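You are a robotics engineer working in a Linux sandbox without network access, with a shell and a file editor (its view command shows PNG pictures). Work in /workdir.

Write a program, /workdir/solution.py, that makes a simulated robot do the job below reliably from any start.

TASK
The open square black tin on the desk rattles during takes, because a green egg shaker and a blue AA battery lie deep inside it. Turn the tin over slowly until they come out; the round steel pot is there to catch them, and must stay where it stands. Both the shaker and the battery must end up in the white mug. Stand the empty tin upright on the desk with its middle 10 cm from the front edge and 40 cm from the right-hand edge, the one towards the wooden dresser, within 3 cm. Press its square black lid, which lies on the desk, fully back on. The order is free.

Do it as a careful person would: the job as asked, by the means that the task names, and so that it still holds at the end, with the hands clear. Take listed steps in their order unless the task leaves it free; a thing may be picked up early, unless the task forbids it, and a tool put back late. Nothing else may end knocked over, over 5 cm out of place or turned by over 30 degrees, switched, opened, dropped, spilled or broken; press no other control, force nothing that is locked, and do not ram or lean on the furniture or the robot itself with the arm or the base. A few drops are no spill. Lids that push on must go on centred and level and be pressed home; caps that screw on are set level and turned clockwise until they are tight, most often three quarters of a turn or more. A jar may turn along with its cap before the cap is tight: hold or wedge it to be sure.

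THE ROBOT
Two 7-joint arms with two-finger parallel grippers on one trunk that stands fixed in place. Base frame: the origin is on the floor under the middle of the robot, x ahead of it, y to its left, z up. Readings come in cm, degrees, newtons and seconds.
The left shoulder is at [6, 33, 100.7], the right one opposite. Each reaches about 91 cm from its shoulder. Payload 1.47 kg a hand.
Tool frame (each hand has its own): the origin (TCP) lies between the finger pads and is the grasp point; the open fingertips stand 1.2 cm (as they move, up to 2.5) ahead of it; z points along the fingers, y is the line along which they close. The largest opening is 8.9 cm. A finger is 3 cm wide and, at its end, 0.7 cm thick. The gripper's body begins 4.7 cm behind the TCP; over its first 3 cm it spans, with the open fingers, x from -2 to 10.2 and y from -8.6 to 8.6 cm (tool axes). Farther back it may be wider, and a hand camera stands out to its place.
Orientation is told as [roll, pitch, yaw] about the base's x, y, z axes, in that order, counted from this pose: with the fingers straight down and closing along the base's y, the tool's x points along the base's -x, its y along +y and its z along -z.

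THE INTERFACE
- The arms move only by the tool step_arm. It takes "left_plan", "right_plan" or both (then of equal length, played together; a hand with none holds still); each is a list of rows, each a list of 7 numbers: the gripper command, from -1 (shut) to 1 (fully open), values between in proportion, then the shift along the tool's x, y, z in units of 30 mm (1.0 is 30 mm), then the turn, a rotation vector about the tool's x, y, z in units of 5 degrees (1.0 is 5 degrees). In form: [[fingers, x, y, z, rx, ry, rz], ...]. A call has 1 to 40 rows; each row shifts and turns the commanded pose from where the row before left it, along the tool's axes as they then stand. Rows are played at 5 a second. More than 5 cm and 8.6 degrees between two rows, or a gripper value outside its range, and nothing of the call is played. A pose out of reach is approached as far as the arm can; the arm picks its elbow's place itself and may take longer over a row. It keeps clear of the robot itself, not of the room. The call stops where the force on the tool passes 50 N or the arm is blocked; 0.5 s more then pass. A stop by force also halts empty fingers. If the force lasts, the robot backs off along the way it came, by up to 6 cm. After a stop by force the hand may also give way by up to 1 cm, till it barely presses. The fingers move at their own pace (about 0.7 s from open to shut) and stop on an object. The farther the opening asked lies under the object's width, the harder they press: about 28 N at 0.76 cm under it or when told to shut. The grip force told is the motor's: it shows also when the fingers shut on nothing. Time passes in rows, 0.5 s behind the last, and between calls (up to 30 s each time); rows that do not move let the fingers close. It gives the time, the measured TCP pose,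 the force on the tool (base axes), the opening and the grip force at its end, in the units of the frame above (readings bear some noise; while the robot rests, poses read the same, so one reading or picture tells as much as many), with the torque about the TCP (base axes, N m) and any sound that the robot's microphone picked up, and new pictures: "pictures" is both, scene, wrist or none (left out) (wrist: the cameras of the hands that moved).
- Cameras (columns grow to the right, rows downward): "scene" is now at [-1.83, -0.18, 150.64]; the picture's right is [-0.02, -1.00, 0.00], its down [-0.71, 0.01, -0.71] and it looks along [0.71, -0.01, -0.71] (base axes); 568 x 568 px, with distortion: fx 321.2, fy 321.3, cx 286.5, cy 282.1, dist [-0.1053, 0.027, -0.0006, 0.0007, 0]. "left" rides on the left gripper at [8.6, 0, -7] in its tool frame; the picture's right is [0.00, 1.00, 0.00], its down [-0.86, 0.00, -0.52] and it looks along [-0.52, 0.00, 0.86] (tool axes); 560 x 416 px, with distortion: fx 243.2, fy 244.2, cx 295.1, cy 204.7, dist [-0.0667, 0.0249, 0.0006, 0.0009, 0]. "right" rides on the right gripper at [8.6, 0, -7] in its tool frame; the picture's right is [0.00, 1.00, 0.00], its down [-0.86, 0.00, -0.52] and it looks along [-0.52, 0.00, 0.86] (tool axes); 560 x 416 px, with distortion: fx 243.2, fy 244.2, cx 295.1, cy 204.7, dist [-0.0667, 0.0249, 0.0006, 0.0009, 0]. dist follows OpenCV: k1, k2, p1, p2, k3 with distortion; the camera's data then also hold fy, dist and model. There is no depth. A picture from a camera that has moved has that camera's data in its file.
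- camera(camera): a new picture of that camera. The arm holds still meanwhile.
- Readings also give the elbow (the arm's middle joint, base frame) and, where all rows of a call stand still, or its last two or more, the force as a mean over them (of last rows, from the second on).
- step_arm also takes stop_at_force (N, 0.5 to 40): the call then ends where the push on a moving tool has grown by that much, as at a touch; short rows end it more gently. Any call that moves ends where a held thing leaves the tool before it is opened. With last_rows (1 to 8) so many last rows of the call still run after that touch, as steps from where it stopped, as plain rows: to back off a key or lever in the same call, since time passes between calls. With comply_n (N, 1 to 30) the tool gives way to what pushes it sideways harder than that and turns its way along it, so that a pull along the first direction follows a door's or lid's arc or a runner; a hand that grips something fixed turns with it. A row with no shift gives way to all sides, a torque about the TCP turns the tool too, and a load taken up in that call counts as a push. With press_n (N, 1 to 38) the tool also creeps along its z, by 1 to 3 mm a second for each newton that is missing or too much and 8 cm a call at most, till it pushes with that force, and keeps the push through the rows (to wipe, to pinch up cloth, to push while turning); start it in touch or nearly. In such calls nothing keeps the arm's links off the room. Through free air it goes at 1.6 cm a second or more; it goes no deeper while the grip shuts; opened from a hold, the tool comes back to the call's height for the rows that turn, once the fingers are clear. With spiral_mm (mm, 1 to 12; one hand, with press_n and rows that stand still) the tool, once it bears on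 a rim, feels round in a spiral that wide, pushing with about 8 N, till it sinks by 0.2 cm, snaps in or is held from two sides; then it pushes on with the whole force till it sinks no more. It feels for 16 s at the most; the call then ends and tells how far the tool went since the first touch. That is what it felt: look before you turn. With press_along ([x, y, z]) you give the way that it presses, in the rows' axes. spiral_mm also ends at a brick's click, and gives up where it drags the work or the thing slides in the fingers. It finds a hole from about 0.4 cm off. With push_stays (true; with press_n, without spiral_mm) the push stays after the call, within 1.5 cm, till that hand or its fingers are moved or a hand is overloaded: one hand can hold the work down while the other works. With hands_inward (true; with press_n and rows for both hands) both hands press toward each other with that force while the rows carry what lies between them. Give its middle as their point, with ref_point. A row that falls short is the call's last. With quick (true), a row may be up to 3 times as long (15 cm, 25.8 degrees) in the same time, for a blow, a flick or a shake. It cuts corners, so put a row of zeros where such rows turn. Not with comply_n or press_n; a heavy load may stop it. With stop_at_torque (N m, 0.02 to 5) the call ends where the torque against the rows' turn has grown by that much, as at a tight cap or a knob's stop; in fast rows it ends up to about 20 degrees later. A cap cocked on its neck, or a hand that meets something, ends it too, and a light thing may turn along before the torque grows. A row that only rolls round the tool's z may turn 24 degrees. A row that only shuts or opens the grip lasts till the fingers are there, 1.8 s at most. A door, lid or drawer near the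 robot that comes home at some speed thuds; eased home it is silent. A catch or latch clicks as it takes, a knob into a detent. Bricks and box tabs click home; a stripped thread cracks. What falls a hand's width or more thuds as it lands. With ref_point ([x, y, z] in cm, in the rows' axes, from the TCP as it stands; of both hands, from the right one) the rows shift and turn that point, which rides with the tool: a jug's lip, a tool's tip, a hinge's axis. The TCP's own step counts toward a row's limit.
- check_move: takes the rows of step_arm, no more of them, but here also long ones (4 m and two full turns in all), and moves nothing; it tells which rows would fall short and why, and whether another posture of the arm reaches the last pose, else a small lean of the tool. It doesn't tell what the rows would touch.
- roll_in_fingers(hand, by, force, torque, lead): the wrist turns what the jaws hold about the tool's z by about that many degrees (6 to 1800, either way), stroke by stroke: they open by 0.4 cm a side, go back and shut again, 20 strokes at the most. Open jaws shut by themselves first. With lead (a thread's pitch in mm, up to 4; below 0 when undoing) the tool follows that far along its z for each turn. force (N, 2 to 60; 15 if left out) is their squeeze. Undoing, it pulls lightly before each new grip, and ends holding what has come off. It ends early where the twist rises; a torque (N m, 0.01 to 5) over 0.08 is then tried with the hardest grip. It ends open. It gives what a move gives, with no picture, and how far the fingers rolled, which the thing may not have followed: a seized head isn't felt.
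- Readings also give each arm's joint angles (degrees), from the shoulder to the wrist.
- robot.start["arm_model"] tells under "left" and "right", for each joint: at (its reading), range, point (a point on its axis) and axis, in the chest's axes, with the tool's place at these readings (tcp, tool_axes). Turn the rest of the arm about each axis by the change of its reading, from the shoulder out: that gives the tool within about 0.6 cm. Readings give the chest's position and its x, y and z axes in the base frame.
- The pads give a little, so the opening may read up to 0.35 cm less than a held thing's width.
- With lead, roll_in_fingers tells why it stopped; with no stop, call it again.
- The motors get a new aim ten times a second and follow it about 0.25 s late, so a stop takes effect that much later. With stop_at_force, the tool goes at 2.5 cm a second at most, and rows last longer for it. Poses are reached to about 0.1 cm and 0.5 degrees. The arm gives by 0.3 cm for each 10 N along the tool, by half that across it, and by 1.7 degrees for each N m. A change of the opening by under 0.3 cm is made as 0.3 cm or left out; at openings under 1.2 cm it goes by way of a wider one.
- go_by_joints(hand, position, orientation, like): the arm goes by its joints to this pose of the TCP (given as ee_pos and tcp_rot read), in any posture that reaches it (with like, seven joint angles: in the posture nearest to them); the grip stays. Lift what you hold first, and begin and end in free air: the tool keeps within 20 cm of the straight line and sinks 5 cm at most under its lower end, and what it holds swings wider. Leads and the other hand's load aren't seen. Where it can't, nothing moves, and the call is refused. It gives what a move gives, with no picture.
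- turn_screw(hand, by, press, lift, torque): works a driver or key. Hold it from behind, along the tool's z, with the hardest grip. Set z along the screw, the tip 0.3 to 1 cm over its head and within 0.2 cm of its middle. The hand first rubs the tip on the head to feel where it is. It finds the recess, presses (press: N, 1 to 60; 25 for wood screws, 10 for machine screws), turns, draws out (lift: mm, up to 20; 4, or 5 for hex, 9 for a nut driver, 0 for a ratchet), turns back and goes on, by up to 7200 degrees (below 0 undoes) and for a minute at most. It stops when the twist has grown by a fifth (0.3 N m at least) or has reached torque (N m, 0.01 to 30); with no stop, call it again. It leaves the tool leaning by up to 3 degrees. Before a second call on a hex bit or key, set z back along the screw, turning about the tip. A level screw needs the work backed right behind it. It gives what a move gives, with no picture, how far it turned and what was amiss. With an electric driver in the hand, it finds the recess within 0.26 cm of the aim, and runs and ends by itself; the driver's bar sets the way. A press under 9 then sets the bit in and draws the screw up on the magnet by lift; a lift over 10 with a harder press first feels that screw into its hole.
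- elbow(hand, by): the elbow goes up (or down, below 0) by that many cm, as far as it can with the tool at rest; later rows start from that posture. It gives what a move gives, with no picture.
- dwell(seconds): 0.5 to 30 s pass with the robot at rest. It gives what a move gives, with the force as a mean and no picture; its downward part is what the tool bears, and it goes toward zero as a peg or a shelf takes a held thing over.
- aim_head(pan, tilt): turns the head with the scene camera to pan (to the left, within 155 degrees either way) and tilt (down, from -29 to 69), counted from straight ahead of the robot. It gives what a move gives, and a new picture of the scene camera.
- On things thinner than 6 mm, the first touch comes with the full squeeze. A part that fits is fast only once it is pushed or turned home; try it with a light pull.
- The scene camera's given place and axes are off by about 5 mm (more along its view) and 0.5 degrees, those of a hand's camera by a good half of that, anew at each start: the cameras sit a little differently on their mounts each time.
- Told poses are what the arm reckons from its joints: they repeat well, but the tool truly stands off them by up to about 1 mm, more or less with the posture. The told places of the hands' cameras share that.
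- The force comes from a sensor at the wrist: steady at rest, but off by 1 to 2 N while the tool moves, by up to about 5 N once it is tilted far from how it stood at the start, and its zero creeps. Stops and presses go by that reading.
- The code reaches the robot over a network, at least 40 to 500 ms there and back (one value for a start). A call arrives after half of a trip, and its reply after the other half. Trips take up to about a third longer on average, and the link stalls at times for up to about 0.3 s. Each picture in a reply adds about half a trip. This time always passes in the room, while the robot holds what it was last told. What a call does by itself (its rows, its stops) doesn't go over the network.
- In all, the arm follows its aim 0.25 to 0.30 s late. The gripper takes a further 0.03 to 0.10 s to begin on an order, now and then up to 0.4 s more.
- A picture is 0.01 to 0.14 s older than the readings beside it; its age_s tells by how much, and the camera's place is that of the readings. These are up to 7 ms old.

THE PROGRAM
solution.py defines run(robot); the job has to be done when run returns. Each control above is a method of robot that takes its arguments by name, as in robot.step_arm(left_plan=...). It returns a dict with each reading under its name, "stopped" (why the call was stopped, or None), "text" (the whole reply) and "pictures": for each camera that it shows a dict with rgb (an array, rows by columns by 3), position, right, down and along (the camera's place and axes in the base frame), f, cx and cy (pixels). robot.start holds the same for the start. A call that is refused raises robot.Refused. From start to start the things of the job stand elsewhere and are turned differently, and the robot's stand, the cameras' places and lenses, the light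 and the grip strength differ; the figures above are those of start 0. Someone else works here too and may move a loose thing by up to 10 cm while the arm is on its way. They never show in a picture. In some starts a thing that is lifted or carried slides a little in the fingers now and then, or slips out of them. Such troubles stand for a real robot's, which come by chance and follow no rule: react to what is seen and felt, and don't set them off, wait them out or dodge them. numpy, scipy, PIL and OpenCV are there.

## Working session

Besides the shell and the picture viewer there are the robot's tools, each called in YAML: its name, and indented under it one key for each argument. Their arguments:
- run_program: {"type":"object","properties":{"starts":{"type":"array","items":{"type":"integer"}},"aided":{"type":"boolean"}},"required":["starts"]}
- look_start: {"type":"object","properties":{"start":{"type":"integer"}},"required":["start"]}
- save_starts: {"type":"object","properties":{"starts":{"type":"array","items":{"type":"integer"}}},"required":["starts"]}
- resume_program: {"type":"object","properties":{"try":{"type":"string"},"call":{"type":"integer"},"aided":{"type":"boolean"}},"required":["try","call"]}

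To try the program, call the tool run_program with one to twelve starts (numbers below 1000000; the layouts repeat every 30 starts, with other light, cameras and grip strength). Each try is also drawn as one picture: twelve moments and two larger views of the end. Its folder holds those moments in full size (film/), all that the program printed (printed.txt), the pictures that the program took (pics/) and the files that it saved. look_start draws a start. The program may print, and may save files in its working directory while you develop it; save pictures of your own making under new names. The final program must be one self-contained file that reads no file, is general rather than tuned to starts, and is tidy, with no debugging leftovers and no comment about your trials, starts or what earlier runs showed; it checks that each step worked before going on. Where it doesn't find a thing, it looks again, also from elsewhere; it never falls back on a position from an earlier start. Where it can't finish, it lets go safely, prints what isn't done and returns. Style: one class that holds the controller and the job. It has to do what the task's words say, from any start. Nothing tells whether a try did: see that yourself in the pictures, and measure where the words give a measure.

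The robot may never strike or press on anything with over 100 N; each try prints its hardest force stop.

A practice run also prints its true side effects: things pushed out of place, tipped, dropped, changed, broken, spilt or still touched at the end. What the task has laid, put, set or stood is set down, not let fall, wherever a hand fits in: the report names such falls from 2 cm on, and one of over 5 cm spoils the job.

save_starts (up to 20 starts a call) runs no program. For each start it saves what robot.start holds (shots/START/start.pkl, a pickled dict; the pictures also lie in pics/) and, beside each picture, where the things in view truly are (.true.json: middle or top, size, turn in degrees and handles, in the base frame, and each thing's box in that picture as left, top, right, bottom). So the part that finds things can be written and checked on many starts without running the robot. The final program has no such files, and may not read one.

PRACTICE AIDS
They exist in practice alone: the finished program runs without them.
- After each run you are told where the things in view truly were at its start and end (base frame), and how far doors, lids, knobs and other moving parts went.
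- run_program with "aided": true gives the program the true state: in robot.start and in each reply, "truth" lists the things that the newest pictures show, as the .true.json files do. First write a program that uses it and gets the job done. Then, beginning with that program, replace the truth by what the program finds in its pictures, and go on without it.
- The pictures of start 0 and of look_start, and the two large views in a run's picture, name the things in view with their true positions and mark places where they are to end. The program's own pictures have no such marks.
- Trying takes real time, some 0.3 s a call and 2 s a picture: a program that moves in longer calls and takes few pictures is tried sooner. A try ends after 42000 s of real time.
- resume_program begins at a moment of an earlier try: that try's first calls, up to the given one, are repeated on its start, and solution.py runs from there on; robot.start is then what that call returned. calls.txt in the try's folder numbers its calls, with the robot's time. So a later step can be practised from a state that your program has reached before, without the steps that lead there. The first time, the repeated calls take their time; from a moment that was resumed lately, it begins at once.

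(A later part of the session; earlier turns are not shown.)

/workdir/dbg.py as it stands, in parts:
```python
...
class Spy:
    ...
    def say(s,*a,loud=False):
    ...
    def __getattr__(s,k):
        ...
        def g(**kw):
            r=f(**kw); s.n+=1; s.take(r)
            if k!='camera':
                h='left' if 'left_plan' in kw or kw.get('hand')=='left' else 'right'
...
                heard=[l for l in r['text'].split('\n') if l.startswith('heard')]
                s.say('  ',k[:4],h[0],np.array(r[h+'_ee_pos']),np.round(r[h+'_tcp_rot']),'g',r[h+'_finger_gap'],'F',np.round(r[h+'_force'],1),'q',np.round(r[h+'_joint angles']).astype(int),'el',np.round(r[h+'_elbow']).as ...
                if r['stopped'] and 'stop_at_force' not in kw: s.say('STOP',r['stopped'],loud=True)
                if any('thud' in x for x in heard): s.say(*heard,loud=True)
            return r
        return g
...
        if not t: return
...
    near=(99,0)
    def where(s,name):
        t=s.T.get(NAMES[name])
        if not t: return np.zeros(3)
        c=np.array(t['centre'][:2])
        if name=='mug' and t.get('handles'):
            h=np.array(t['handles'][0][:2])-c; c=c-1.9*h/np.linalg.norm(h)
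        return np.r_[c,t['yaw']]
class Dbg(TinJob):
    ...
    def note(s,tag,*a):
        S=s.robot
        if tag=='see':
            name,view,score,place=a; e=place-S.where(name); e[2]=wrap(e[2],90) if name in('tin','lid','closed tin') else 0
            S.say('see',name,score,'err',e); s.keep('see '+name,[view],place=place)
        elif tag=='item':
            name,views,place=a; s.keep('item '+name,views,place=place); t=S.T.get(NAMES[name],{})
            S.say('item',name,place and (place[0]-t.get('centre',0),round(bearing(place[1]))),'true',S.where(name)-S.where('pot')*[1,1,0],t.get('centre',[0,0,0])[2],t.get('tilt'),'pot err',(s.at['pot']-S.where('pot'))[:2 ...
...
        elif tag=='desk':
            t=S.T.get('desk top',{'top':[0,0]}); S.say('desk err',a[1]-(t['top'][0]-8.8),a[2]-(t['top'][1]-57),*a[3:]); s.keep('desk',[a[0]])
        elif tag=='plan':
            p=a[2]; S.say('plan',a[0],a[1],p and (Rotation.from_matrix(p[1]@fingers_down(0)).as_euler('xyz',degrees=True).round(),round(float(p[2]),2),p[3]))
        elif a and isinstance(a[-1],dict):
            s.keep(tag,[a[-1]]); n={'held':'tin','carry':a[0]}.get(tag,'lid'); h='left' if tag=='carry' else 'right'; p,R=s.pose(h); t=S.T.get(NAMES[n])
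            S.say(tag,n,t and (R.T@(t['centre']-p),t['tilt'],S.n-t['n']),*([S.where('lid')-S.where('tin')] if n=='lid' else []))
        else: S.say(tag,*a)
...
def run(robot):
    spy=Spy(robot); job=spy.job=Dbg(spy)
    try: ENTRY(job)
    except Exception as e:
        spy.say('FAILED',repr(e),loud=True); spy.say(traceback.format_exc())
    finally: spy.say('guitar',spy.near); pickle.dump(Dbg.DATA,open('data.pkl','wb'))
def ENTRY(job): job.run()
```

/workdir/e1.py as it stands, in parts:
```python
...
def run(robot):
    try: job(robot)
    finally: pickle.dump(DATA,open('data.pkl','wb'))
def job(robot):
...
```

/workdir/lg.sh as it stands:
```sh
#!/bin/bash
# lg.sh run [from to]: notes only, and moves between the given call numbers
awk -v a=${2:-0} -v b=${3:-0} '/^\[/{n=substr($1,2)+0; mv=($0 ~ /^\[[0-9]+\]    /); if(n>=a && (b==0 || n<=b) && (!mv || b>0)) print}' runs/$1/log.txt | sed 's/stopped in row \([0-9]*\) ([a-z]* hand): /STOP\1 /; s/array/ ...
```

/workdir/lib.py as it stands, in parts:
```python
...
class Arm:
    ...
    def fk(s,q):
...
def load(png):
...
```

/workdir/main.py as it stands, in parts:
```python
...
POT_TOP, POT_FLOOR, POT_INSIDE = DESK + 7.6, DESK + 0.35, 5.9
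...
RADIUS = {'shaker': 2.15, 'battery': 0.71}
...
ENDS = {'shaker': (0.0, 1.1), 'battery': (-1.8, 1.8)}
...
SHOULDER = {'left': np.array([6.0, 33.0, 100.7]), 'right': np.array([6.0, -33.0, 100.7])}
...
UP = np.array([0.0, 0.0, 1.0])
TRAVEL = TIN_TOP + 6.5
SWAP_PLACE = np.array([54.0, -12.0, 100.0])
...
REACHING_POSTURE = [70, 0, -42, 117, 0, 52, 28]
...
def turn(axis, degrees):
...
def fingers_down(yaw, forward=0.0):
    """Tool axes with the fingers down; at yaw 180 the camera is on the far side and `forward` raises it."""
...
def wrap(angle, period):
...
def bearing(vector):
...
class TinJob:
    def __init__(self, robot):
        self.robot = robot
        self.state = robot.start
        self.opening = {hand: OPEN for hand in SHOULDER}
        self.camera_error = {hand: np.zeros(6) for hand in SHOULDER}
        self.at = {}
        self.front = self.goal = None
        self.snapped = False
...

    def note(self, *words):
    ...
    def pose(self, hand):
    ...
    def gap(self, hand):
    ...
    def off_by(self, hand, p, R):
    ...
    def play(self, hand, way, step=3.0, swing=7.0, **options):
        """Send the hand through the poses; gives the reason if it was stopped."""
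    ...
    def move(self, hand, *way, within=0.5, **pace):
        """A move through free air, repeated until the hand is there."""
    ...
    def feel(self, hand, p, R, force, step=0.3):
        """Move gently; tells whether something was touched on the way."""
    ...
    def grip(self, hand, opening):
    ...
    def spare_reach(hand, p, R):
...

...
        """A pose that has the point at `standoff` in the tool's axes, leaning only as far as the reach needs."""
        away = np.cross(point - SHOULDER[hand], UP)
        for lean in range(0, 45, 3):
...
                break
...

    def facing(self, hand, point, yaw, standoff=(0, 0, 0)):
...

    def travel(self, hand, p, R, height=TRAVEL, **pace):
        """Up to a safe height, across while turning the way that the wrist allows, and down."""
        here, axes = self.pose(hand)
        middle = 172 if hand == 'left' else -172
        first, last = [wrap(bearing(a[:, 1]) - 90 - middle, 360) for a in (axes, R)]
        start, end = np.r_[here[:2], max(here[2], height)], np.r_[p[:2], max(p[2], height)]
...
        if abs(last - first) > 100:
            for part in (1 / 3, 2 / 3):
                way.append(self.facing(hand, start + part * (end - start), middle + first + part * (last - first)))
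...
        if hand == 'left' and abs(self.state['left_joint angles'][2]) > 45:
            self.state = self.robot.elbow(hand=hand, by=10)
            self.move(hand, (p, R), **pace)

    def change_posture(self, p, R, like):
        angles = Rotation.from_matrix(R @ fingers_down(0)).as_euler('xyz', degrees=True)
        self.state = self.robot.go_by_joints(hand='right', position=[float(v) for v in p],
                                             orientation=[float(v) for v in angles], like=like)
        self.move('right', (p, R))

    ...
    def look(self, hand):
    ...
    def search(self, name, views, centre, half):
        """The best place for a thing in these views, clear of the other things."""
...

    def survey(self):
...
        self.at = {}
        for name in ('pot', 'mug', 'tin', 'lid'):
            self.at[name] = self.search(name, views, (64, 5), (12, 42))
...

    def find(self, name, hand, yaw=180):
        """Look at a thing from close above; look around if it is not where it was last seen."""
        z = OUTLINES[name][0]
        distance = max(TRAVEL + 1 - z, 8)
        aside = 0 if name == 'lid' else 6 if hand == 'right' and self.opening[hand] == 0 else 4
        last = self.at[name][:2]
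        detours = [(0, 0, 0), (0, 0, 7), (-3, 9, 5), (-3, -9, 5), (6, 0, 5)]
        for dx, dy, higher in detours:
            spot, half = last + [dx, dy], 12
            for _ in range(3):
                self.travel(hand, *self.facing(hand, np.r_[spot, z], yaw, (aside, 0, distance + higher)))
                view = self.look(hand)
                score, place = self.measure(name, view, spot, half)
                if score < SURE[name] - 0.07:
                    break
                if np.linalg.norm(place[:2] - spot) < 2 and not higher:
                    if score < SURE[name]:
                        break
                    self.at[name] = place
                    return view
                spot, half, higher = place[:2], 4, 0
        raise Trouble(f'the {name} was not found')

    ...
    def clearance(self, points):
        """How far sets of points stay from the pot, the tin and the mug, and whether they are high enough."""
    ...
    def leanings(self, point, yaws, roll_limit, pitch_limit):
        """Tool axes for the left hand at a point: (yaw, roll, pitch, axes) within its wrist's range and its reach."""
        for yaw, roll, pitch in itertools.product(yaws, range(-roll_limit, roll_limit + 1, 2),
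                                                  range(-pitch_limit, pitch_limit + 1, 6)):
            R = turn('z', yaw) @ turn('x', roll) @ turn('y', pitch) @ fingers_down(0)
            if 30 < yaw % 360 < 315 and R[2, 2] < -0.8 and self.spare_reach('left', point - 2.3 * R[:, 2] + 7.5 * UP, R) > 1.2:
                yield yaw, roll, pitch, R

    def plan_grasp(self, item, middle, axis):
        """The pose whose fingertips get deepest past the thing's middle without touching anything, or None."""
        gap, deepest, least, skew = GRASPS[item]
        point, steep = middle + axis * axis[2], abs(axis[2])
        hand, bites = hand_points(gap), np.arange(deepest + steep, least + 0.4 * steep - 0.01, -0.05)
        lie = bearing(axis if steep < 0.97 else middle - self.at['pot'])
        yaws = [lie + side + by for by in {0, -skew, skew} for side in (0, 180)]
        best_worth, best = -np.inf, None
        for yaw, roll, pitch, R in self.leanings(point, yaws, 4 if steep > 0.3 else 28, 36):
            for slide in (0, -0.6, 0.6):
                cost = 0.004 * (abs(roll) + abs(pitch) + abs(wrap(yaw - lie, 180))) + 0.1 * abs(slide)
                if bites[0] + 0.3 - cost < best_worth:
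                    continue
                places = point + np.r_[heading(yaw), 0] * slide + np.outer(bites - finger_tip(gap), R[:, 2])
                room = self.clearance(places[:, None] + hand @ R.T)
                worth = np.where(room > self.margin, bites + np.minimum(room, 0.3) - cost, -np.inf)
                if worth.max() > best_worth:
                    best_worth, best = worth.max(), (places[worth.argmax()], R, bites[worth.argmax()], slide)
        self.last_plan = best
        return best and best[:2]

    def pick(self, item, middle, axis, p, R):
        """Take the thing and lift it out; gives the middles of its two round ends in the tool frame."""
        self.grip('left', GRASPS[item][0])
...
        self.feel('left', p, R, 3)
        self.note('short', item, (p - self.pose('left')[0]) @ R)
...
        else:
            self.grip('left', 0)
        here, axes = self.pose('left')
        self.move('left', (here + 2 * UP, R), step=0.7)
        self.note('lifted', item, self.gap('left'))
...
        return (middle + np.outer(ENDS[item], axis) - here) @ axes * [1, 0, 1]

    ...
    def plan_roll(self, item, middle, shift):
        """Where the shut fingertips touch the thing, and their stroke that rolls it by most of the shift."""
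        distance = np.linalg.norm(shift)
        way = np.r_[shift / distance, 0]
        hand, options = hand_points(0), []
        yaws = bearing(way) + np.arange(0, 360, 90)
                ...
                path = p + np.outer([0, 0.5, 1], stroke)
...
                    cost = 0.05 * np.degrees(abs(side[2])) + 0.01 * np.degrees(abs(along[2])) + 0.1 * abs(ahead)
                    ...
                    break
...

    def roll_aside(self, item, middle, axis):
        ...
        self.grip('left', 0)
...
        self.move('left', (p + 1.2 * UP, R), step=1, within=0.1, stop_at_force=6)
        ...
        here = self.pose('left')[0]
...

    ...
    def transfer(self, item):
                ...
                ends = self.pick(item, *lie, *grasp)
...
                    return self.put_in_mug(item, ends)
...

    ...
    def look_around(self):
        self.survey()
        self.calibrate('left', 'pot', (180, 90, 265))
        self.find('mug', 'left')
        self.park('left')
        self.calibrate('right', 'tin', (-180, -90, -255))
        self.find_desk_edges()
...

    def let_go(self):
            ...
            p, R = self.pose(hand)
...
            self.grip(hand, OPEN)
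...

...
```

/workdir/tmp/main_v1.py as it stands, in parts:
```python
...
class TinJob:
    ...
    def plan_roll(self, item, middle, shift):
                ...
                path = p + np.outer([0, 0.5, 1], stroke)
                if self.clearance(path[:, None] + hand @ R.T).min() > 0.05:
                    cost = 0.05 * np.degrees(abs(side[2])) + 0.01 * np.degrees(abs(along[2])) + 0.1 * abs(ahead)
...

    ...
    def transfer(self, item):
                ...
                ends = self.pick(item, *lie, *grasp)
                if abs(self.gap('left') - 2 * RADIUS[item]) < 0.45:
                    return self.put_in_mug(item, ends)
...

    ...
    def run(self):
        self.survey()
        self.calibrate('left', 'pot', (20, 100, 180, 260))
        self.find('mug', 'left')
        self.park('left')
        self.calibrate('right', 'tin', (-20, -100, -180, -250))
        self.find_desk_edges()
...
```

View /workdir/runs/017_start5/film.png

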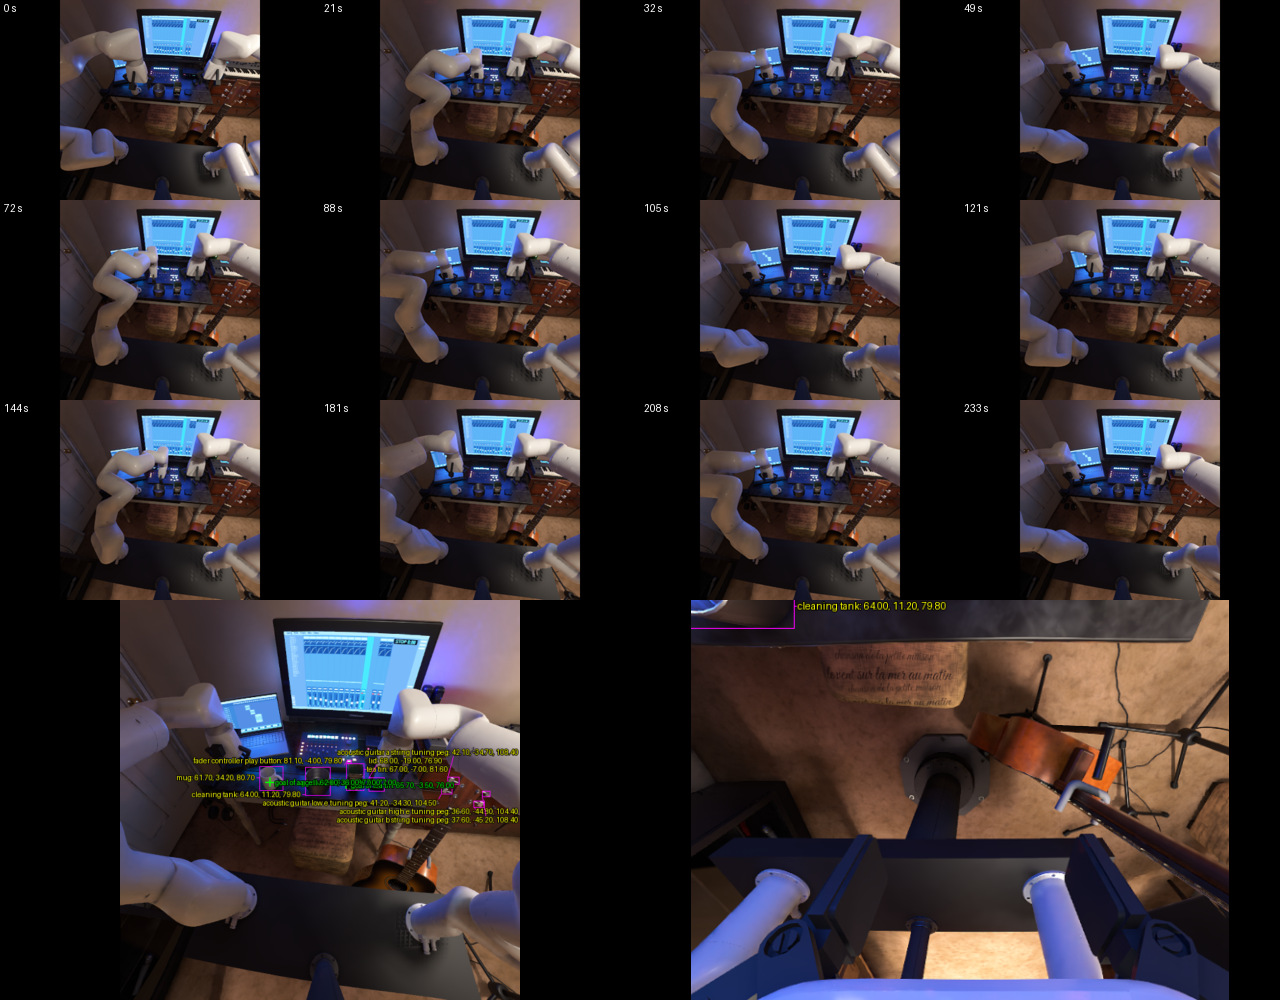

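```bash
cd /workdir && python - <<'E'
s=open('main.py').read()
def rep(a,b,n=1):
    global s
    assert s.count(a)==n,(s.count(a),a)
    s=s.replace(a,b)
def between(a,b,new):
    global s
    i=s.index(a); j=s.index(b,i); s=s[:i]+new+s[j:]
between("    def facing(self","    def change_posture",'''    def leaned(self, hand, point, R, standoff=(0, 0, 0), spare=1):
        """A pose that has the point at `standoff` in the tool's axes, leaning only as far as the reach needs."""
        away = np.cross(point - SHOULDER[hand], UP)
        for lean in range(0, 45, 3):
            axes = turn(away, lean) @ R
            if self.spare_reach(hand, point - axes @ standoff, axes) > spare:
                break
        return point - axes @ standoff, axes

    def facing(self, hand, point, yaw, standoff=(0, 0, 0)):
        return self.leaned(hand, point, fingers_down(yaw), standoff, 3)

    def travel(self, hand, p, R, height=TRAVEL, **pace):
        """Up to a safe height, across while turning the way that the wrist allows, and down."""
        here, axes = self.pose(hand)
        middle = 172 if hand == 'left' else -172
        first, last = [wrap(bearing(a[:, 1]) - 90 - middle, 360) for a in (axes, R)]
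        start, end = np.r_[here[:2], max(here[2], height)], np.r_[p[:2], max(p[2], height)]
        way = [self.leaned(hand, start, axes)]
        if abs(last - first) > 100:
            for part in (1 / 3, 2 / 3):
                way.append(self.facing(hand, start + part * (end - start), middle + first + part * (last - first)))
        self.move(hand, *way, self.leaned(hand, end, R), (p, R), **pace)
        if hand == 'left' and abs(self.state['left_joint angles'][2]) > 45:
            self.state = self.robot.elbow(hand=hand, by=10)
            self.move(hand, (p, R), **pace)

''')
between("    def survey(self","    def find(self",'''    def survey(self):
        """Find all things roughly. The right elbow is turned inward first, away from the guitar."""
        R = fingers_down(180, 31)
        self.travel('left', np.array([54.0, 24.0, 108.0]), R)
        self.travel('right', np.array([42.0, -10.0, 112.0]), fingers_down(180))
        self.change_posture(SWAP_PLACE + 8 * UP, R, REACHING_POSTURE)
        views = [self.look(hand) for hand in SHOULDER]
        self.at = {}
        for name in ('pot', 'mug', 'tin', 'lid'):
            self.at[name] = self.search(name, views, (64, 5), (12, 42))
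        self.note('survey', dict(self.at), 0)

''')
rep("(20, 100, 180, 260)","(180, 90, 265)")
rep("(-20, -100, -180, -250)","(-180, -90, -255)")
rep("""                points = places[:, None] + hand @ R.T
                room = np.minimum(self.clearance(points), self.clearance(points - 1.3 * R[:, 2]))
                worth = np.where(room > 0.05,""","""                room = self.clearance(places[:, None] + hand @ R.T)
                worth = np.where(room > self.margin,""")
rep("point - 3.3 * R[:, 2] + 8 * UP, R) > 1","point - 2.3 * R[:, 2] + 7.5 * UP, R) > 1.2")
rep("        self.snapped = False\n","        self.snapped = False\n        self.margin = 0.1\n")
between("        near = p - 1.3 * R[:, 2]","        return (middle + np.outer(ENDS","""        self.travel('left', p + 7.5 * UP, R, height=POT_TOP + 7.5)
        self.move('left', (p + 4 * UP, R), step=1, within=0.1, stop_at_force=6)
        self.feel('left', p, R, 3)
        self.note('short', item, (p - self.pose('left')[0]) @ R)
        if self.off_by('left', p, R)[0] > 0.6:
            self.margin = min(self.margin + 0.07, 0.25)
        else:
            self.grip('left', 0)
        here, axes = self.pose('left')
        self.move('left', (here + 2 * UP, R), step=0.7)
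        self.note('lifted', item, self.gap('left'))
        self.move('left', (p + 7.5 * UP, R), step=1.5, within=2)
""")
rep("""                if self.clearance(path[:, None] + hand @ R.T).min() > 0.05:""","""                if (self.clearance(path[:, None] + hand @ R.T).min() > 0.05
                        and min(self.spare_reach('left', at + 5 * UP, R) for at in path) > 1):""")
rep("self.travel('left', p + 8 * UP, R, height=POT_TOP + 7.5)","self.travel('left', p + 5 * UP, R, height=POT_TOP + 7.5)")
rep("""        self.move('left', (here + 2 * UP, R), step=0.4)
        self.move('left', (here + 9 * UP, R), within=3)""","""        self.move('left', (here + 2 * UP, R), step=0.4, within=1)
        self.move('left', (here + 5 * UP, R), self.leaned('left', here + 9 * UP, R), within=2)""")
rep("""                if abs(self.gap('left') - 2 * RADIUS[item]) < 0.45:""","""                if self.opening['left'] == 0 and abs(self.gap('left') - 2 * RADIUS[item]) < 0.45:""")
rep("self.play(hand, [(np.r_[p[:2], max(p[2], TRAVEL)], R)], step=1.5)","self.play(hand, [self.leaned(hand, np.r_[p[:2], max(p[2], TRAVEL)], R)], step=1.5)")
open('main.py','w').write(s)
d=open('dbg.py').read()
d=d.replace("""                heard=[l""","""                if h=='right': s.guitar(r)
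                heard=[l""")
d=d.replace("""    def where(s,name):""","""    def guitar(s,r):
        t=s.T.get('acoustic guitar d string tuning peg')
        if not t: return
        g=np.array(t['centre'])+[-2.2,-5.2,0]+np.outer(np.linspace(-2.5,1,8),[1,-.45,4])
        m=s.start['arm_model']['right'] if 'arm_model' in s.start else None
        if not m: return
        R=np.eye(3);o=np.zeros(3);P=[];A=[]
        for pt,ax,q0,q in zip(np.array(m['point'])+[0,0,100.7],m['axis'],m['at'],r['right_joint angles']):
            P.append(R@pt+o);A.append(R@ax);k=turn(ax,q-q0);o=o+R@(pt-k@pt);R=R@k
        b=P[4]+A[4]*((P[3]-P[4])@A[4]); c=[P[1],P[3],b,P[4],P[6],np.array(r['right_ee_pos'])]
        pts=np.concatenate([np.linspace(u,v,20) for u,v in zip(c,c[1:])]); dist=np.linalg.norm(pts[:,None]-g,axis=-1).min()
        if dist<s.near[0]: s.near=(round(float(dist),1),s.n)
    near=(99,0)
    def where(s,name):""")
d=d.replace("""        elif tag=='desk':""","""        elif tag=='survey':
            S.say('survey err',*[(v-S.where(k))[:2] for k,v in a[0].items()])
        elif tag=='desk':""")
d=d.replace("    finally: pickle","    finally: spy.say('guitar',spy.near); pickle")
open('dbg.py','w').write(d)
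E
python - <<'E'
import pickle,numpy as np
from lib import *
s=pickle.load(open('shots/5/start.pkl','rb')); a=Arm(s['arm_model']['right'])
g=np.array([42.9,-35.3,112.4])+[-2.2,-5.2,0]+np.outer(np.linspace(-2.5,1,8),[1,-.45,4])
for q in ([156,-42,-111,78,-40,82,-124],[124,-28,-81,97,-28,88,-135],s['right_joint angles'],[29,35,-21,95,17,44,-2],[46,0,-20,116,-8,51,30],[11,-9,22,144,-129,42,149]):
    t,R,P,A=a.fk(q); b=P[4]+A[4]*((P[3]-P[4])@A[4]); c=[P[1],P[3],b,P[4],P[6],t]
    pts=np.concatenate([np.linspace(u,v,20) for u,v in zip(c,c[1:])]); print(t.round(),np.linalg.norm(pts[:,None]-g,axis=-1).min().round(1))
E
python mk.py
```

```text
[ 63. -12. 100.] 12.8
[ 50. -14. 108.] 21.6
[ 44. -23. 111.] 18.0
[ 68. -20.  84.] 19.2
[ 54. -12. 100.] 24.8
[ 54. -12. 100.] 25.6
```

run_program:
  starts: [5,6,10,11,12]
  aided: true

```text
start 5: the program ran to its end; ended at 393 s after 186 calls; force stops 0; side effects: none; picture: runs/018_start5/film.png
truly, at the start (base frame, cm): tea tin middle [67.0, -7.0, 81.6], turned -90.0 degrees; cleaning tank middle [64.0, 11.2, 79.8], turned -25.0 degrees; mug middle [61.7, 34.2, 80.7], turned -100.0 degrees; acoustic guitar a string tuning peg middle [41.9, -34.9, 108.4], turned to 0.0 degrees (shut -720.0, open 720.0); acoustic guitar d string tuning peg middle [42.9, -35.3, 112.4], turned to 0.0 degrees (shut -720.0, open 720.0); acoustic guitar low e tuning peg middle [41.0, -34.4, 104.5], turned to 0.0 degrees (shut -720.0, open 720.0); acoustic guitar b string tuning peg middle [37.5, -45.3, 108.4], turned to -0.0 degrees (shut -720.0, open 720.0); acoustic guitar g string tuning peg middle [38.5, -45.8, 112.3], turned to -0.0 degrees (shut -720.0, open 720.0); acoustic guitar high e tuning peg middle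 [36.6, -44.9, 104.4], turned to -0.0 degrees (shut -720.0, open 720.0); lid middle [68.0, -19.0, 76.9], turned -90.0 degrees
truly, at the end (base frame, cm): tea tin middle [66.7, -3.2, 81.6], turned -90.0 degrees; cleaning tank middle [64.0, 11.3, 79.8], turned -25.0 degrees; egg shaker middle [62.4, 35.7, 78.8], turned 57.0 degrees; mug middle [61.6, 34.3, 80.7], turned -100.0 degrees; aa cell middle [61.4, 36.7, 81.0], turned 130.0 degrees; acoustic guitar low e tuning peg middle [41.0, -34.4, 104.5], turned to 0.0 degrees (shut -720.0, open 720.0); acoustic guitar a string tuning peg middle [41.9, -34.9, 108.4], turned to 0.0 degrees (shut -720.0, open 720.0); acoustic guitar d string tuning peg middle [42.9, -35.3, 112.4], turned to 0.0 degrees (shut -720.0, open 720.0); lid middle [66.7, -3.2, 86.7], turned -90.0 degrees; acoustic guitar high e tuning peg middle [36.6, -44.9, 104.4], turned to -0.0 degrees (shut -720.0, open 720.0); acoustic guitar b string tuning peg middle [37.5, -45.3, 108.4], turned to -0.0 degrees (shut -720.0, open 720.0); acoustic guitar g string tuning peg middle [38.5, -45.8, 112.3], turned to -0.0 degrees (shut -720.0, open 720.0); fader controller play button middle [81.1, -4.0, 79.8], slid to -0.0 (shut 0.0, open 0.2); fader controller rewind button middle [81.8, -0.6, 79.9], slid to -0.0 (shut 0.0, open 0.2)
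truly, parts that move: acoustic guitar a string tuning peg turns from -720 (shut) to 720 (open) degrees: 0 at the start, 0 to 0 on the way, 0 at the end; acoustic guitar d string tuning peg turns from -720 (shut) to 720 (open) degrees: 0 at the start, 0 to 0 on the way, 0 at the end; acoustic guitar low e tuning peg turns from -720 (shut) to 720 (open) degrees: 0 at the start, 0 to 0 on the way, 0 at the end; acoustic guitar b string tuning peg turns from -720 (shut) to 720 (open) degrees: -0 at the start, -0 to -0 on the way, -0 at the end; acoustic guitar g string tuning peg turns from -720 (shut) to 720 (open) degrees: -0 at the start, -0 to -0 on the way, -0 at the end; acoustic guitar high e tuning peg turns from -720 (shut) to 720 (open) degrees: -0 at the start, -0 to -0 on the way, -0 at the end; fader controller new button slides from 0 (shut) to 2 (open) mm: -0 at the start, -0 to -0 on the way, -0 at the end; keys fader slides from 0 (shut) to 100 (open) mm: 50 at the start, 50 to 50 on the way, 50 at the end
Done.

start 6: the program ran to its end; ended at 765 s after 390 calls; force stops 0; side effects: none; picture: runs/018_start6/film.png
truly, at the start (base frame, cm): tea tin middle [72.0, -12.0, 81.6], turned -90.0 degrees; cleaning tank middle [69.2, 4.0, 79.8], turned -163.0 degrees; mug middle [66.5, 18.7, 80.7], turned 9.0 degrees; acoustic guitar d string tuning peg middle [47.9, -40.3, 112.4], turned to 0.0 degrees (shut -720.0, open 720.0); acoustic guitar a string tuning peg middle [46.9, -39.9, 108.4], turned to 0.0 degrees (shut -720.0, open 720.0); acoustic guitar low e tuning peg middle [46.0, -39.4, 104.5], turned to 0.0 degrees (shut -720.0, open 720.0); acoustic guitar g string tuning peg middle [43.5, -50.8, 112.3], turned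 to -0.0 degrees (shut -720.0, open 720.0); acoustic guitar b string tuning peg middle [42.5, -50.4, 108.4], turned to -0.0 degrees (shut -720.0, open 720.0); acoustic guitar high e tuning peg middle [41.6, -49.9, 104.4], turned to -0.0 degrees (shut -720.0, open 720.0)
truly, at the end (base frame, cm): tea tin middle [71.3, -8.0, 81.6], turned -90.0 degrees; cleaning tank middle [69.2, 4.1, 79.8], turned -163.0 degrees; desk top top [69.5, 8.5, 76.0], turned -90.0 degrees; egg shaker middle [65.7, 19.1, 79.2], turned 26.0 degrees; mug middle [66.3, 18.7, 80.7], turned 9.0 degrees; aa cell middle [63.0, 16.5, 79.2], turned 16.0 degrees; acoustic guitar low e tuning peg middle [46.0, -39.4, 104.5], turned to 0.0 degrees (shut -720.0, open 720.0); acoustic guitar a string tuning peg middle [46.9, -39.9, 108.4], turned to 0.0 degrees (shut -720.0, open 720.0); acoustic guitar d string tuning peg middle [47.9, -40.3, 112.4], turned to 0.0 degrees (shut -720.0, open 720.0); acoustic guitar high e tuning peg middle [41.6, -49.9, 104.4], turned to -0.0 degrees (shut -720.0, open 720.0); acoustic guitar b string tuning peg middle [42.5, -50.4, 108.4], turned to -0.0 degrees (shut -720.0, open 720.0); lid middle [73.0, -24.0, 76.9], turned -90.0 degrees
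truly, parts that move: acoustic guitar d string tuning peg turns from -720 (shut) to 720 (open) degrees: 0 at the start, 0 to 0 on the way, 0 at the end; acoustic guitar a string tuning peg turns from -720 (shut) to 720 (open) degrees: 0 at the start, 0 to 0 on the way, 0 at the end; acoustic guitar low e tuning peg turns from -720 (shut) to 720 (open) degrees: 0 at the start, 0 to 0 on the way, 0 at the end; acoustic guitar g string tuning peg turns from -720 (shut) to 720 (open) degrees: -0 at the start, -0 to -0 on the way, -0 at the end; acoustic guitar b string tuning peg turns from -720 (shut) to 720 (open) degrees: -0 at the start, -0 to -0 on the way, -0 at the end; acoustic guitar high e tuning peg turns from -720 (shut) to 720 (open) degrees: -0 at the start, -0 to -0 on the way, -0 at the end; fader controller new button slides from 0 (shut) to 2 (open) mm: -0 at the start, -0 to -0 on the way, -0 at the end; fader controller play button slides from 0 (shut) to 2 (open) mm: -0 at the start, -0 to -0 on the way, -0 at the end
[45] heard: thud
Trouble: the battery could not be taken out of the pot.
[288] MOVED tea tin [72.1, -12.1, 81.6] -90.0 -> [76.2, -7.1, 81.6] -87.0 0 seen 287
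Trouble: the tin is no longer where it was.
Trouble: the lid was not found.
Trouble: the lid was not found.
Trouble: the lid was not found.
Trouble: the lid was not found.
Not done: put the lid on; press the lid home

start 10: the program ran to its end; ended at 284 s after 176 calls; force stops 0; side effects: none; picture: runs/018_start10/film.png
truly, at the start (base frame, cm): tea tin middle [72.0, -7.0, 81.6], turned -90.0 degrees; cleaning tank middle [67.7, 11.6, 79.8], turned -65.0 degrees; desk top top [69.5, 13.5, 76.0], turned -90.0 degrees; mug middle [69.0, 30.2, 80.7], turned -90.0 degrees; acoustic guitar a string tuning peg middle [46.9, -34.9, 108.4], turned to 0.0 degrees (shut -720.0, open 720.0); acoustic guitar d string tuning peg middle [47.9, -35.3, 112.4], turned to 0.0 degrees (shut -720.0, open 720.0); acoustic guitar low e tuning peg middle [46.0, -34.4, 104.5], turned to 0.0 degrees (shut -720.0, open 720.0); acoustic guitar b string tuning peg middle [42.5, -45.4, 108.4], turned to -0.0 degrees (shut -720.0, open 720.0); acoustic guitar g string tuning peg middle [43.5, -45.8, 112.3], turned to -0.0 degrees (shut -720.0, open 720.0); acoustic guitar high e tuning peg middle [41.6, -44.9, 104.4], turned to -0.0 degrees (shut -720.0, open 720.0)
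truly, at the end (base frame, cm): tea tin middle [75.1, 1.1, 81.6], turned -92.0 degrees; cleaning tank middle [67.7, 11.7, 79.8], turned -65.0 degrees; desk top top [69.5, 13.5, 76.0], turned -90.0 degrees; egg shaker middle [70.1, 31.3, 79.2], turned 128.0 degrees; mug middle [69.0, 30.2, 80.7], turned -90.0 degrees; aa cell middle [67.8, 33.6, 78.7], turned 39.0 degrees; acoustic guitar low e tuning peg middle [46.0, -34.4, 104.5], turned to 0.0 degrees (shut -720.0, open 720.0); acoustic guitar a string tuning peg middle [46.9, -34.9, 108.4], turned to 0.0 degrees (shut -720.0, open 720.0); acoustic guitar high e tuning peg middle [41.6, -44.9, 104.4], turned to -0.0 degrees (shut -720.0, open 720.0); acoustic guitar b string tuning peg middle [42.5, -45.4, 108.4], turned to -0.0 degrees (shut -720.0, open 720.0); lid middle [73.0, -19.0, 76.9], turned -90.0 degrees
truly, parts that move: acoustic guitar a string tuning peg turns from -720 (shut) to 720 (open) degrees: 0 at the start, 0 to 0 on the way, 0 at the end; acoustic guitar d string tuning peg turns from -720 (shut) to 720 (open) degrees: 0 at the start, 0 to 0 on the way, 0 at the end; acoustic guitar low e tuning peg turns from -720 (shut) to 720 (open) degrees: 0 at the start, 0 to 0 on the way, 0 at the end; acoustic guitar b string tuning peg turns from -720 (shut) to 720 (open) degrees: -0 at the start, -0 to -0 on the way, -0 at the end; acoustic guitar g string tuning peg turns from -720 (shut) to 720 (open) degrees: -0 at the start, -0 to -0 on the way, -0 at the end; acoustic guitar high e tuning peg turns from -720 (shut) to 720 (open) degrees: -0 at the start, -0 to -0 on the way, -0 at the end; fader controller new button slides from 0 (shut) to 2 (open) mm: -0 at the start, -0 to -0 on the way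, -0 at the end; fader controller play button slides from 0 (shut) to 2 (open) mm: -0 at the start, -0 to -0 on the way, -0 at the end
[109] MOVED tea tin [72.1, -7.0, 81.6] -90.0 -> [74.7, 0.1, 81.6] -92.0 0 seen 108
Trouble: the tin is no longer where it was.
[111] MOVED tea tin [74.8, 0.2, 81.6] -92.0 -> [75.1, 1.1, 81.6] -92.0 0 seen 110
Trouble: the right hand did not reach [75.1  1.1 89. ].
Trouble: the right hand did not reach [75.1  1.1 89. ].
Trouble: the right hand did not reach [75.1  1.1 89. ].
Not done: stand the tin in its place; put the lid on; press the lid home

start 11: the program ran to its end; ended at 379 s after 199 calls; force stops 0; side effects: none; picture: runs/018_start11/film.png
truly, at the start (base frame, cm): tea tin middle [67.0, -12.0, 81.6], turned -90.0 degrees; cleaning tank middle [63.0, 13.3, 79.8], turned 28.0 degrees; desk top top [64.5, 8.5, 76.0], turned -90.0 degrees; mug middle [61.9, 41.0, 80.7], turned -72.0 degrees; acoustic guitar d string tuning peg middle [42.9, -40.3, 112.4], turned to 0.0 degrees (shut -720.0, open 720.0); acoustic guitar a string tuning peg middle [41.9, -39.9, 108.4], turned to 0.0 degrees (shut -720.0, open 720.0); acoustic guitar low e tuning peg middle [41.0, -39.4, 104.5], turned to 0.0 degrees (shut -720.0, open 720.0); acoustic guitar g string tuning peg middle [38.5, -50.8, 112.3], turned to -0.0 degrees (shut -720.0, open 720.0); acoustic guitar b string tuning peg middle [37.5, -50.3, 108.4], turned to -0.0 degrees (shut -720.0, open 720.0); acoustic guitar high e tuning peg middle [36.6, -49.9, 104.4], turned to -0.0 degrees (shut -720.0, open 720.0)
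truly, at the end (base frame, cm): tea tin middle [66.5, -7.5, 81.6], turned -90.0 degrees; cleaning tank middle [63.0, 13.3, 79.8], turned 28.0 degrees; egg shaker middle [60.6, 42.4, 78.6], turned 47.0 degrees; mug middle [61.8, 41.3, 80.7], turned -76.0 degrees; aa cell middle [62.1, 44.7, 78.7], turned -26.0 degrees; acoustic guitar low e tuning peg middle [41.0, -39.4, 104.5], turned to 0.0 degrees (shut -720.0, open 720.0); acoustic guitar a string tuning peg middle [41.9, -39.9, 108.4], turned to 0.0 degrees (shut -720.0, open 720.0); acoustic guitar d string tuning peg middle [42.9, -40.3, 112.4], turned to 0.0 degrees (shut -720.0, open 720.0); lid middle [66.5, -7.5, 86.7], turned -91.0 degrees; acoustic guitar high e tuning peg middle [36.6, -49.9, 104.4], turned to -0.0 degrees (shut -720.0, open 720.0); acoustic guitar b string tuning peg middle [37.5, -50.3, 108.4], turned to -0.0 degrees (shut -720.0, open 720.0); acoustic guitar g string tuning peg middle [38.5, -50.8, 112.3], turned to -0.0 degrees (shut -720.0, open 720.0)
truly, parts that move: acoustic guitar d string tuning peg turns from -720 (shut) to 720 (open) degrees: 0 at the start, 0 to 0 on the way, 0 at the end; acoustic guitar a string tuning peg turns from -720 (shut) to 720 (open) degrees: 0 at the start, 0 to 0 on the way, 0 at the end; acoustic guitar low e tuning peg turns from -720 (shut) to 720 (open) degrees: 0 at the start, 0 to 0 on the way, 0 at the end; acoustic guitar g string tuning peg turns from -720 (shut) to 720 (open) degrees: -0 at the start, -0 to -0 on the way, -0 at the end; acoustic guitar b string tuning peg turns from -720 (shut) to 720 (open) degrees: -0 at the start, -0 to -0 on the way, -0 at the end; acoustic guitar high e tuning peg turns from -720 (shut) to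 720 (open) degrees: -0 at the start, -0 to -0 on the way, -0 at the end; fader controller new button slides from 0 (shut) to 2 (open) mm: -0 at the start, -0 to -0 on the way, -0 at the end; fader controller loop button slides from 0 (shut) to 2 (open) mm: -0 at the start, -0 to -0 on the way, -0 at the end
Done.

start 12: the program ran to its end; ended at 448 s after 207 calls; force stops 0; side effects: none; picture: runs/018_start12/film.png
truly, at the start (base frame, cm): tea tin middle [72.0, -7.0, 81.6], turned -90.0 degrees; cleaning tank middle [65.9, 11.9, 79.8], turned 179.0 degrees; desk top top [69.5, 13.5, 76.0], turned -90.0 degrees; mug middle [65.9, 34.4, 80.7], turned -176.0 degrees; acoustic guitar d string tuning peg middle [47.9, -35.3, 112.4], turned to 0.0 degrees (shut -720.0, open 720.0); acoustic guitar a string tuning peg middle [46.9, -34.9, 108.4], turned to 0.0 degrees (shut -720.0, open 720.0); acoustic guitar low e tuning peg middle [46.0, -34.4, 104.5], turned to 0.0 degrees (shut -720.0, open 720.0); acoustic guitar g string tuning peg middle [43.5, -45.8, 112.3], turned to -0.0 degrees (shut -720.0, open 720.0); acoustic guitar b string tuning peg middle [42.5, -45.4, 108.4], turned to -0.0 degrees (shut -720.0, open 720.0); acoustic guitar high e tuning peg middle [41.6, -44.9, 104.4], turned to -0.0 degrees (shut -720.0, open 720.0)
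truly, at the end (base frame, cm): tea tin middle [71.2, -3.2, 81.6], turned -89.0 degrees; cleaning tank middle [65.9, 12.4, 79.8], turned 179.0 degrees; desk top top [69.5, 13.5, 76.0], turned -90.0 degrees; egg shaker middle [68.1, 35.4, 78.6], turned 123.0 degrees; mug middle [66.0, 34.5, 80.7], turned -173.0 degrees; aa cell middle [68.5, 36.3, 83.2], turned -121.0 degrees; acoustic guitar low e tuning peg middle [46.0, -34.4, 104.5], turned to 0.0 degrees (shut -720.0, open 720.0); acoustic guitar a string tuning peg middle [46.9, -34.9, 108.4], turned to 0.0 degrees (shut -720.0, open 720.0); acoustic guitar d string tuning peg middle [47.9, -35.3, 112.4], turned to 0.0 degrees (shut -720.0, open 720.0); lid middle [71.2, -3.2, 86.7], turned -90.0 degrees; acoustic guitar high e tuning peg middle [41.6, -44.9, 104.4], turned to -0.0 degrees (shut -720.0, open 720.0); acoustic guitar b string tuning peg middle [42.5, -45.4, 108.4], turned to -0.0 degrees (shut -720.0, open 720.0)
truly, parts that move: acoustic guitar d string tuning peg turns from -720 (shut) to 720 (open) degrees: 0 at the start, 0 to 0 on the way, 0 at the end; acoustic guitar a string tuning peg turns from -720 (shut) to 720 (open) degrees: 0 at the start, 0 to 0 on the way, 0 at the end; acoustic guitar low e tuning peg turns from -720 (shut) to 720 (open) degrees: 0 at the start, 0 to 0 on the way, 0 at the end; acoustic guitar g string tuning peg turns from -720 (shut) to 720 (open) degrees: -0 at the start, -0 to -0 on the way, -0 at the end; acoustic guitar b string tuning peg turns from -720 (shut) to 720 (open) degrees: -0 at the start, -0 to -0 on the way, -0 at the end; acoustic guitar high e tuning peg turns from -720 (shut) to 720 (open) degrees: -0 at the start, -0 to -0 on the way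, -0 at the end; fader controller new button slides from 0 (shut) to 2 (open) mm: -0 at the start, -0 to -0 on the way, -0 at the end; fader controller play button slides from 0 (shut) to 2 (open) mm: -0 at the start, -0 to -0 on the way, -0 at the end
Trouble: the left hand was stopped: stopped in row 4 (left hand): the force on the tool changed by as much as was asked; the commanded pose now lies on the row's line, as far along as the tool got.
Trouble: the left hand was stopped: stopped in row 4 (left hand): the force on the tool changed by as much as was asked; the commanded pose now lies on the row's line, as far along as the tool got.
Trouble: the left hand was stopped: stopped in row 4 (left hand): the force on the tool changed by as much as was asked; the commanded pose now lies on the row's line, as far along as the tool got.
Done.
```

```bash
cd /workdir; for r in 5 6 10 11 12; do grep -h "survey\|guitar\|calibrated\|desk err" runs/018_start$r/log.txt | sed 's/  */ /g' | cut -c1-110; done; W=125 ./lg.sh 018_start6 50 | grep "plan\|short\|roll\|lifted\|TROUB" | grep -v "None"; W=100 ./lg.sh 018_start6 286 330 | grep -v " step "
```

```text
[6] survey err [0. 0.2] [-0.06 0.33] [0. 0.] [-0.2 0.4]
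[12] calibrated left [ 0.19 0.07 -0.31 -0.02 0.03 -0.01 64.07 11.31] 0.7
[21] calibrated right [-0.46 -0.02 0.33 0.01 -0.09 0. 67.11 -7.05] 0.38
[23] desk err 0.8 0.25 0.2 0.21
[186] guitar (20.3, 152)
[6] survey err [0. 0.] [-0.02 -0.02] [-0.2 -0.2] [-1. 40.8]
[12] calibrated left [ 0.05 -0.02 -0.24 -0.01 -0.02 -0.01 69.18 3.97] 0.56
[21] calibrated right [ -0.13 -0.22 0.04 0.06 -0.03 0.02 72.02 -12.03] 0.28
[23] desk err 0.55 0.5 0.22 0.23
[390] guitar (23.5, 37)
[6] survey err [ 0.1 -0.2] [0.2 0.1] [-0.2 -0.2] [-0.4 0.2]
[12] calibrated left [ 0.07 -0.07 -0.43 0.02 -0.02 0. 67.77 11.59] 0.53
[21] calibrated right [-0.03 -0.09 0.41 0.01 0.04 -0. 72.03 -7.04] 0.53
[23] desk err 0.55 0.25 0.22 0.22
[176] guitar (21.3, 40)
[6] survey err [0. 0.5] [-0.13 0.59] [0.2 0.2] [-15.2 13.4]
[12] calibrated left [ 0.12 0.19 -0.24 -0.06 0.01 -0.01 63.01 13.43] 0.58
[21] calibrated right [ 0.01 -0.22 -0.04 0.06 -0. 0.01 66.95 -11.97] 0.54
[23] desk err 0.55 1.0 0.21 0.23
[199] guitar (15.6, 159)
[6] survey err [ 0.3 -0.3] [0.21 0.06] [ 0.2 -0.4] [-0.2 -0.2]
[12] calibrated left [-0.17 -0.27 -0.03 0.09 -0.05 0.01 65.86 11.89] 0.56
[21] calibrated right [-0.27 -0.11 0.32 0.02 -0.03 0. 72.1 -7.14] 0.24
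[23] desk err 0.55 0.25 0.22 0.22
[207] guitar (19.7, 171)
[61] roll shaker [-1.71 -3.08 78.5 ] [ 1.11 2.03 -0.24]
[76] roll shaker [-0.99 -2.02 78.5 ] [1.22 1.89 0. ]
[90] plan shaker [ 0.11 -0.12 78.5 ] (([ 0., 0., 119.]), 0.75, 0)
[95] short shaker [-0.01 0.04 0.02]
[97] lifted shaker 4.21
[115] roll battery [-1.82 1.85 77.06] [ 0.63 -1.43 0. ]
[129] roll battery [-1.2 0.41 77.06] [-0.47 1.19 0. ]
[144] roll battery [-1.62 1.73 77.06] [ 0.62 -1.43 0. ]
[158] roll battery [-0.95 0.34 77.06] [-0.55 1.3 0. ]
[173] roll battery [-1.6 1.74 77.06] [ 0.63 -1.43 0. ]
[188] roll battery [-0.88 0.19 77.06] [-0.63 1.45 0. ]
[202] roll battery [-1.53 1.72 77.06] [ 0.64 -1.42 0. ]
[216] roll battery [-0.88 0.16 77.06] [-0.63 1.48 0. ]
[225] TROUBLE the battery could not be taken out of the pot
[237] roll battery [-1.51 1.71 77.06] [ 0.63 -1.43 0. ]
[251] roll battery [-0.96 0.21 77.06] [ 0.79 -1.92 0.11]
[265] plan battery [-0.09 -1.83 77.06] (([ 12., 0., -157.]), 0.35, -0.6)
[270] short battery [-0.02 -0.02 0.11]
[272] lifted battery 1.4
[289] TROUBLE the tin is no longer where it was
[326] TROUBLE the lid was not found
[342] TROUBLE the lid was not found
[360] TROUBLE the lid was not found
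[378] TROUBLE the lid was not found
[287] see tin 0.75 err [ 0.02 -0.05 0.01]
[288] MOVED tea tin [72.1, -12.1, 81.6] -90.0 -> [76.2, -7.1, 81.6] -87.0 0 seen 287
[289] see tin 0.78 err [0.02 0. 0.48]
[289] TROUBLE the tin is no longer where it was
[298] see tin 0.58 err [0. 0.01 0.53]
[300] see tin 0.82 err [0.05 0.03 0.23]
[302] see tin 0.74 err [ 0.05 -0. 0.35]
[310] tin down [ 0.08 -0.01 0.06]
[314] see tin 0.76 err [ 0.02 -0.03 0.01]
[316] see lid 0.2 err [ 6.52 53.93 0.27]
[318] see lid 0.22 err [-0.55 50.17 0. ]
[320] see lid 0.3 err [-0.73 41.78 0.8 ]
[322] see lid 0.21 err [-0.37 39.53 2.98]
[324] see lid 0.21 err [ -1.64 38.56 -15.98]
[326] see lid 0.25 err [20.9 55.92 20.69]
[326] TROUBLE the lid was not found
```

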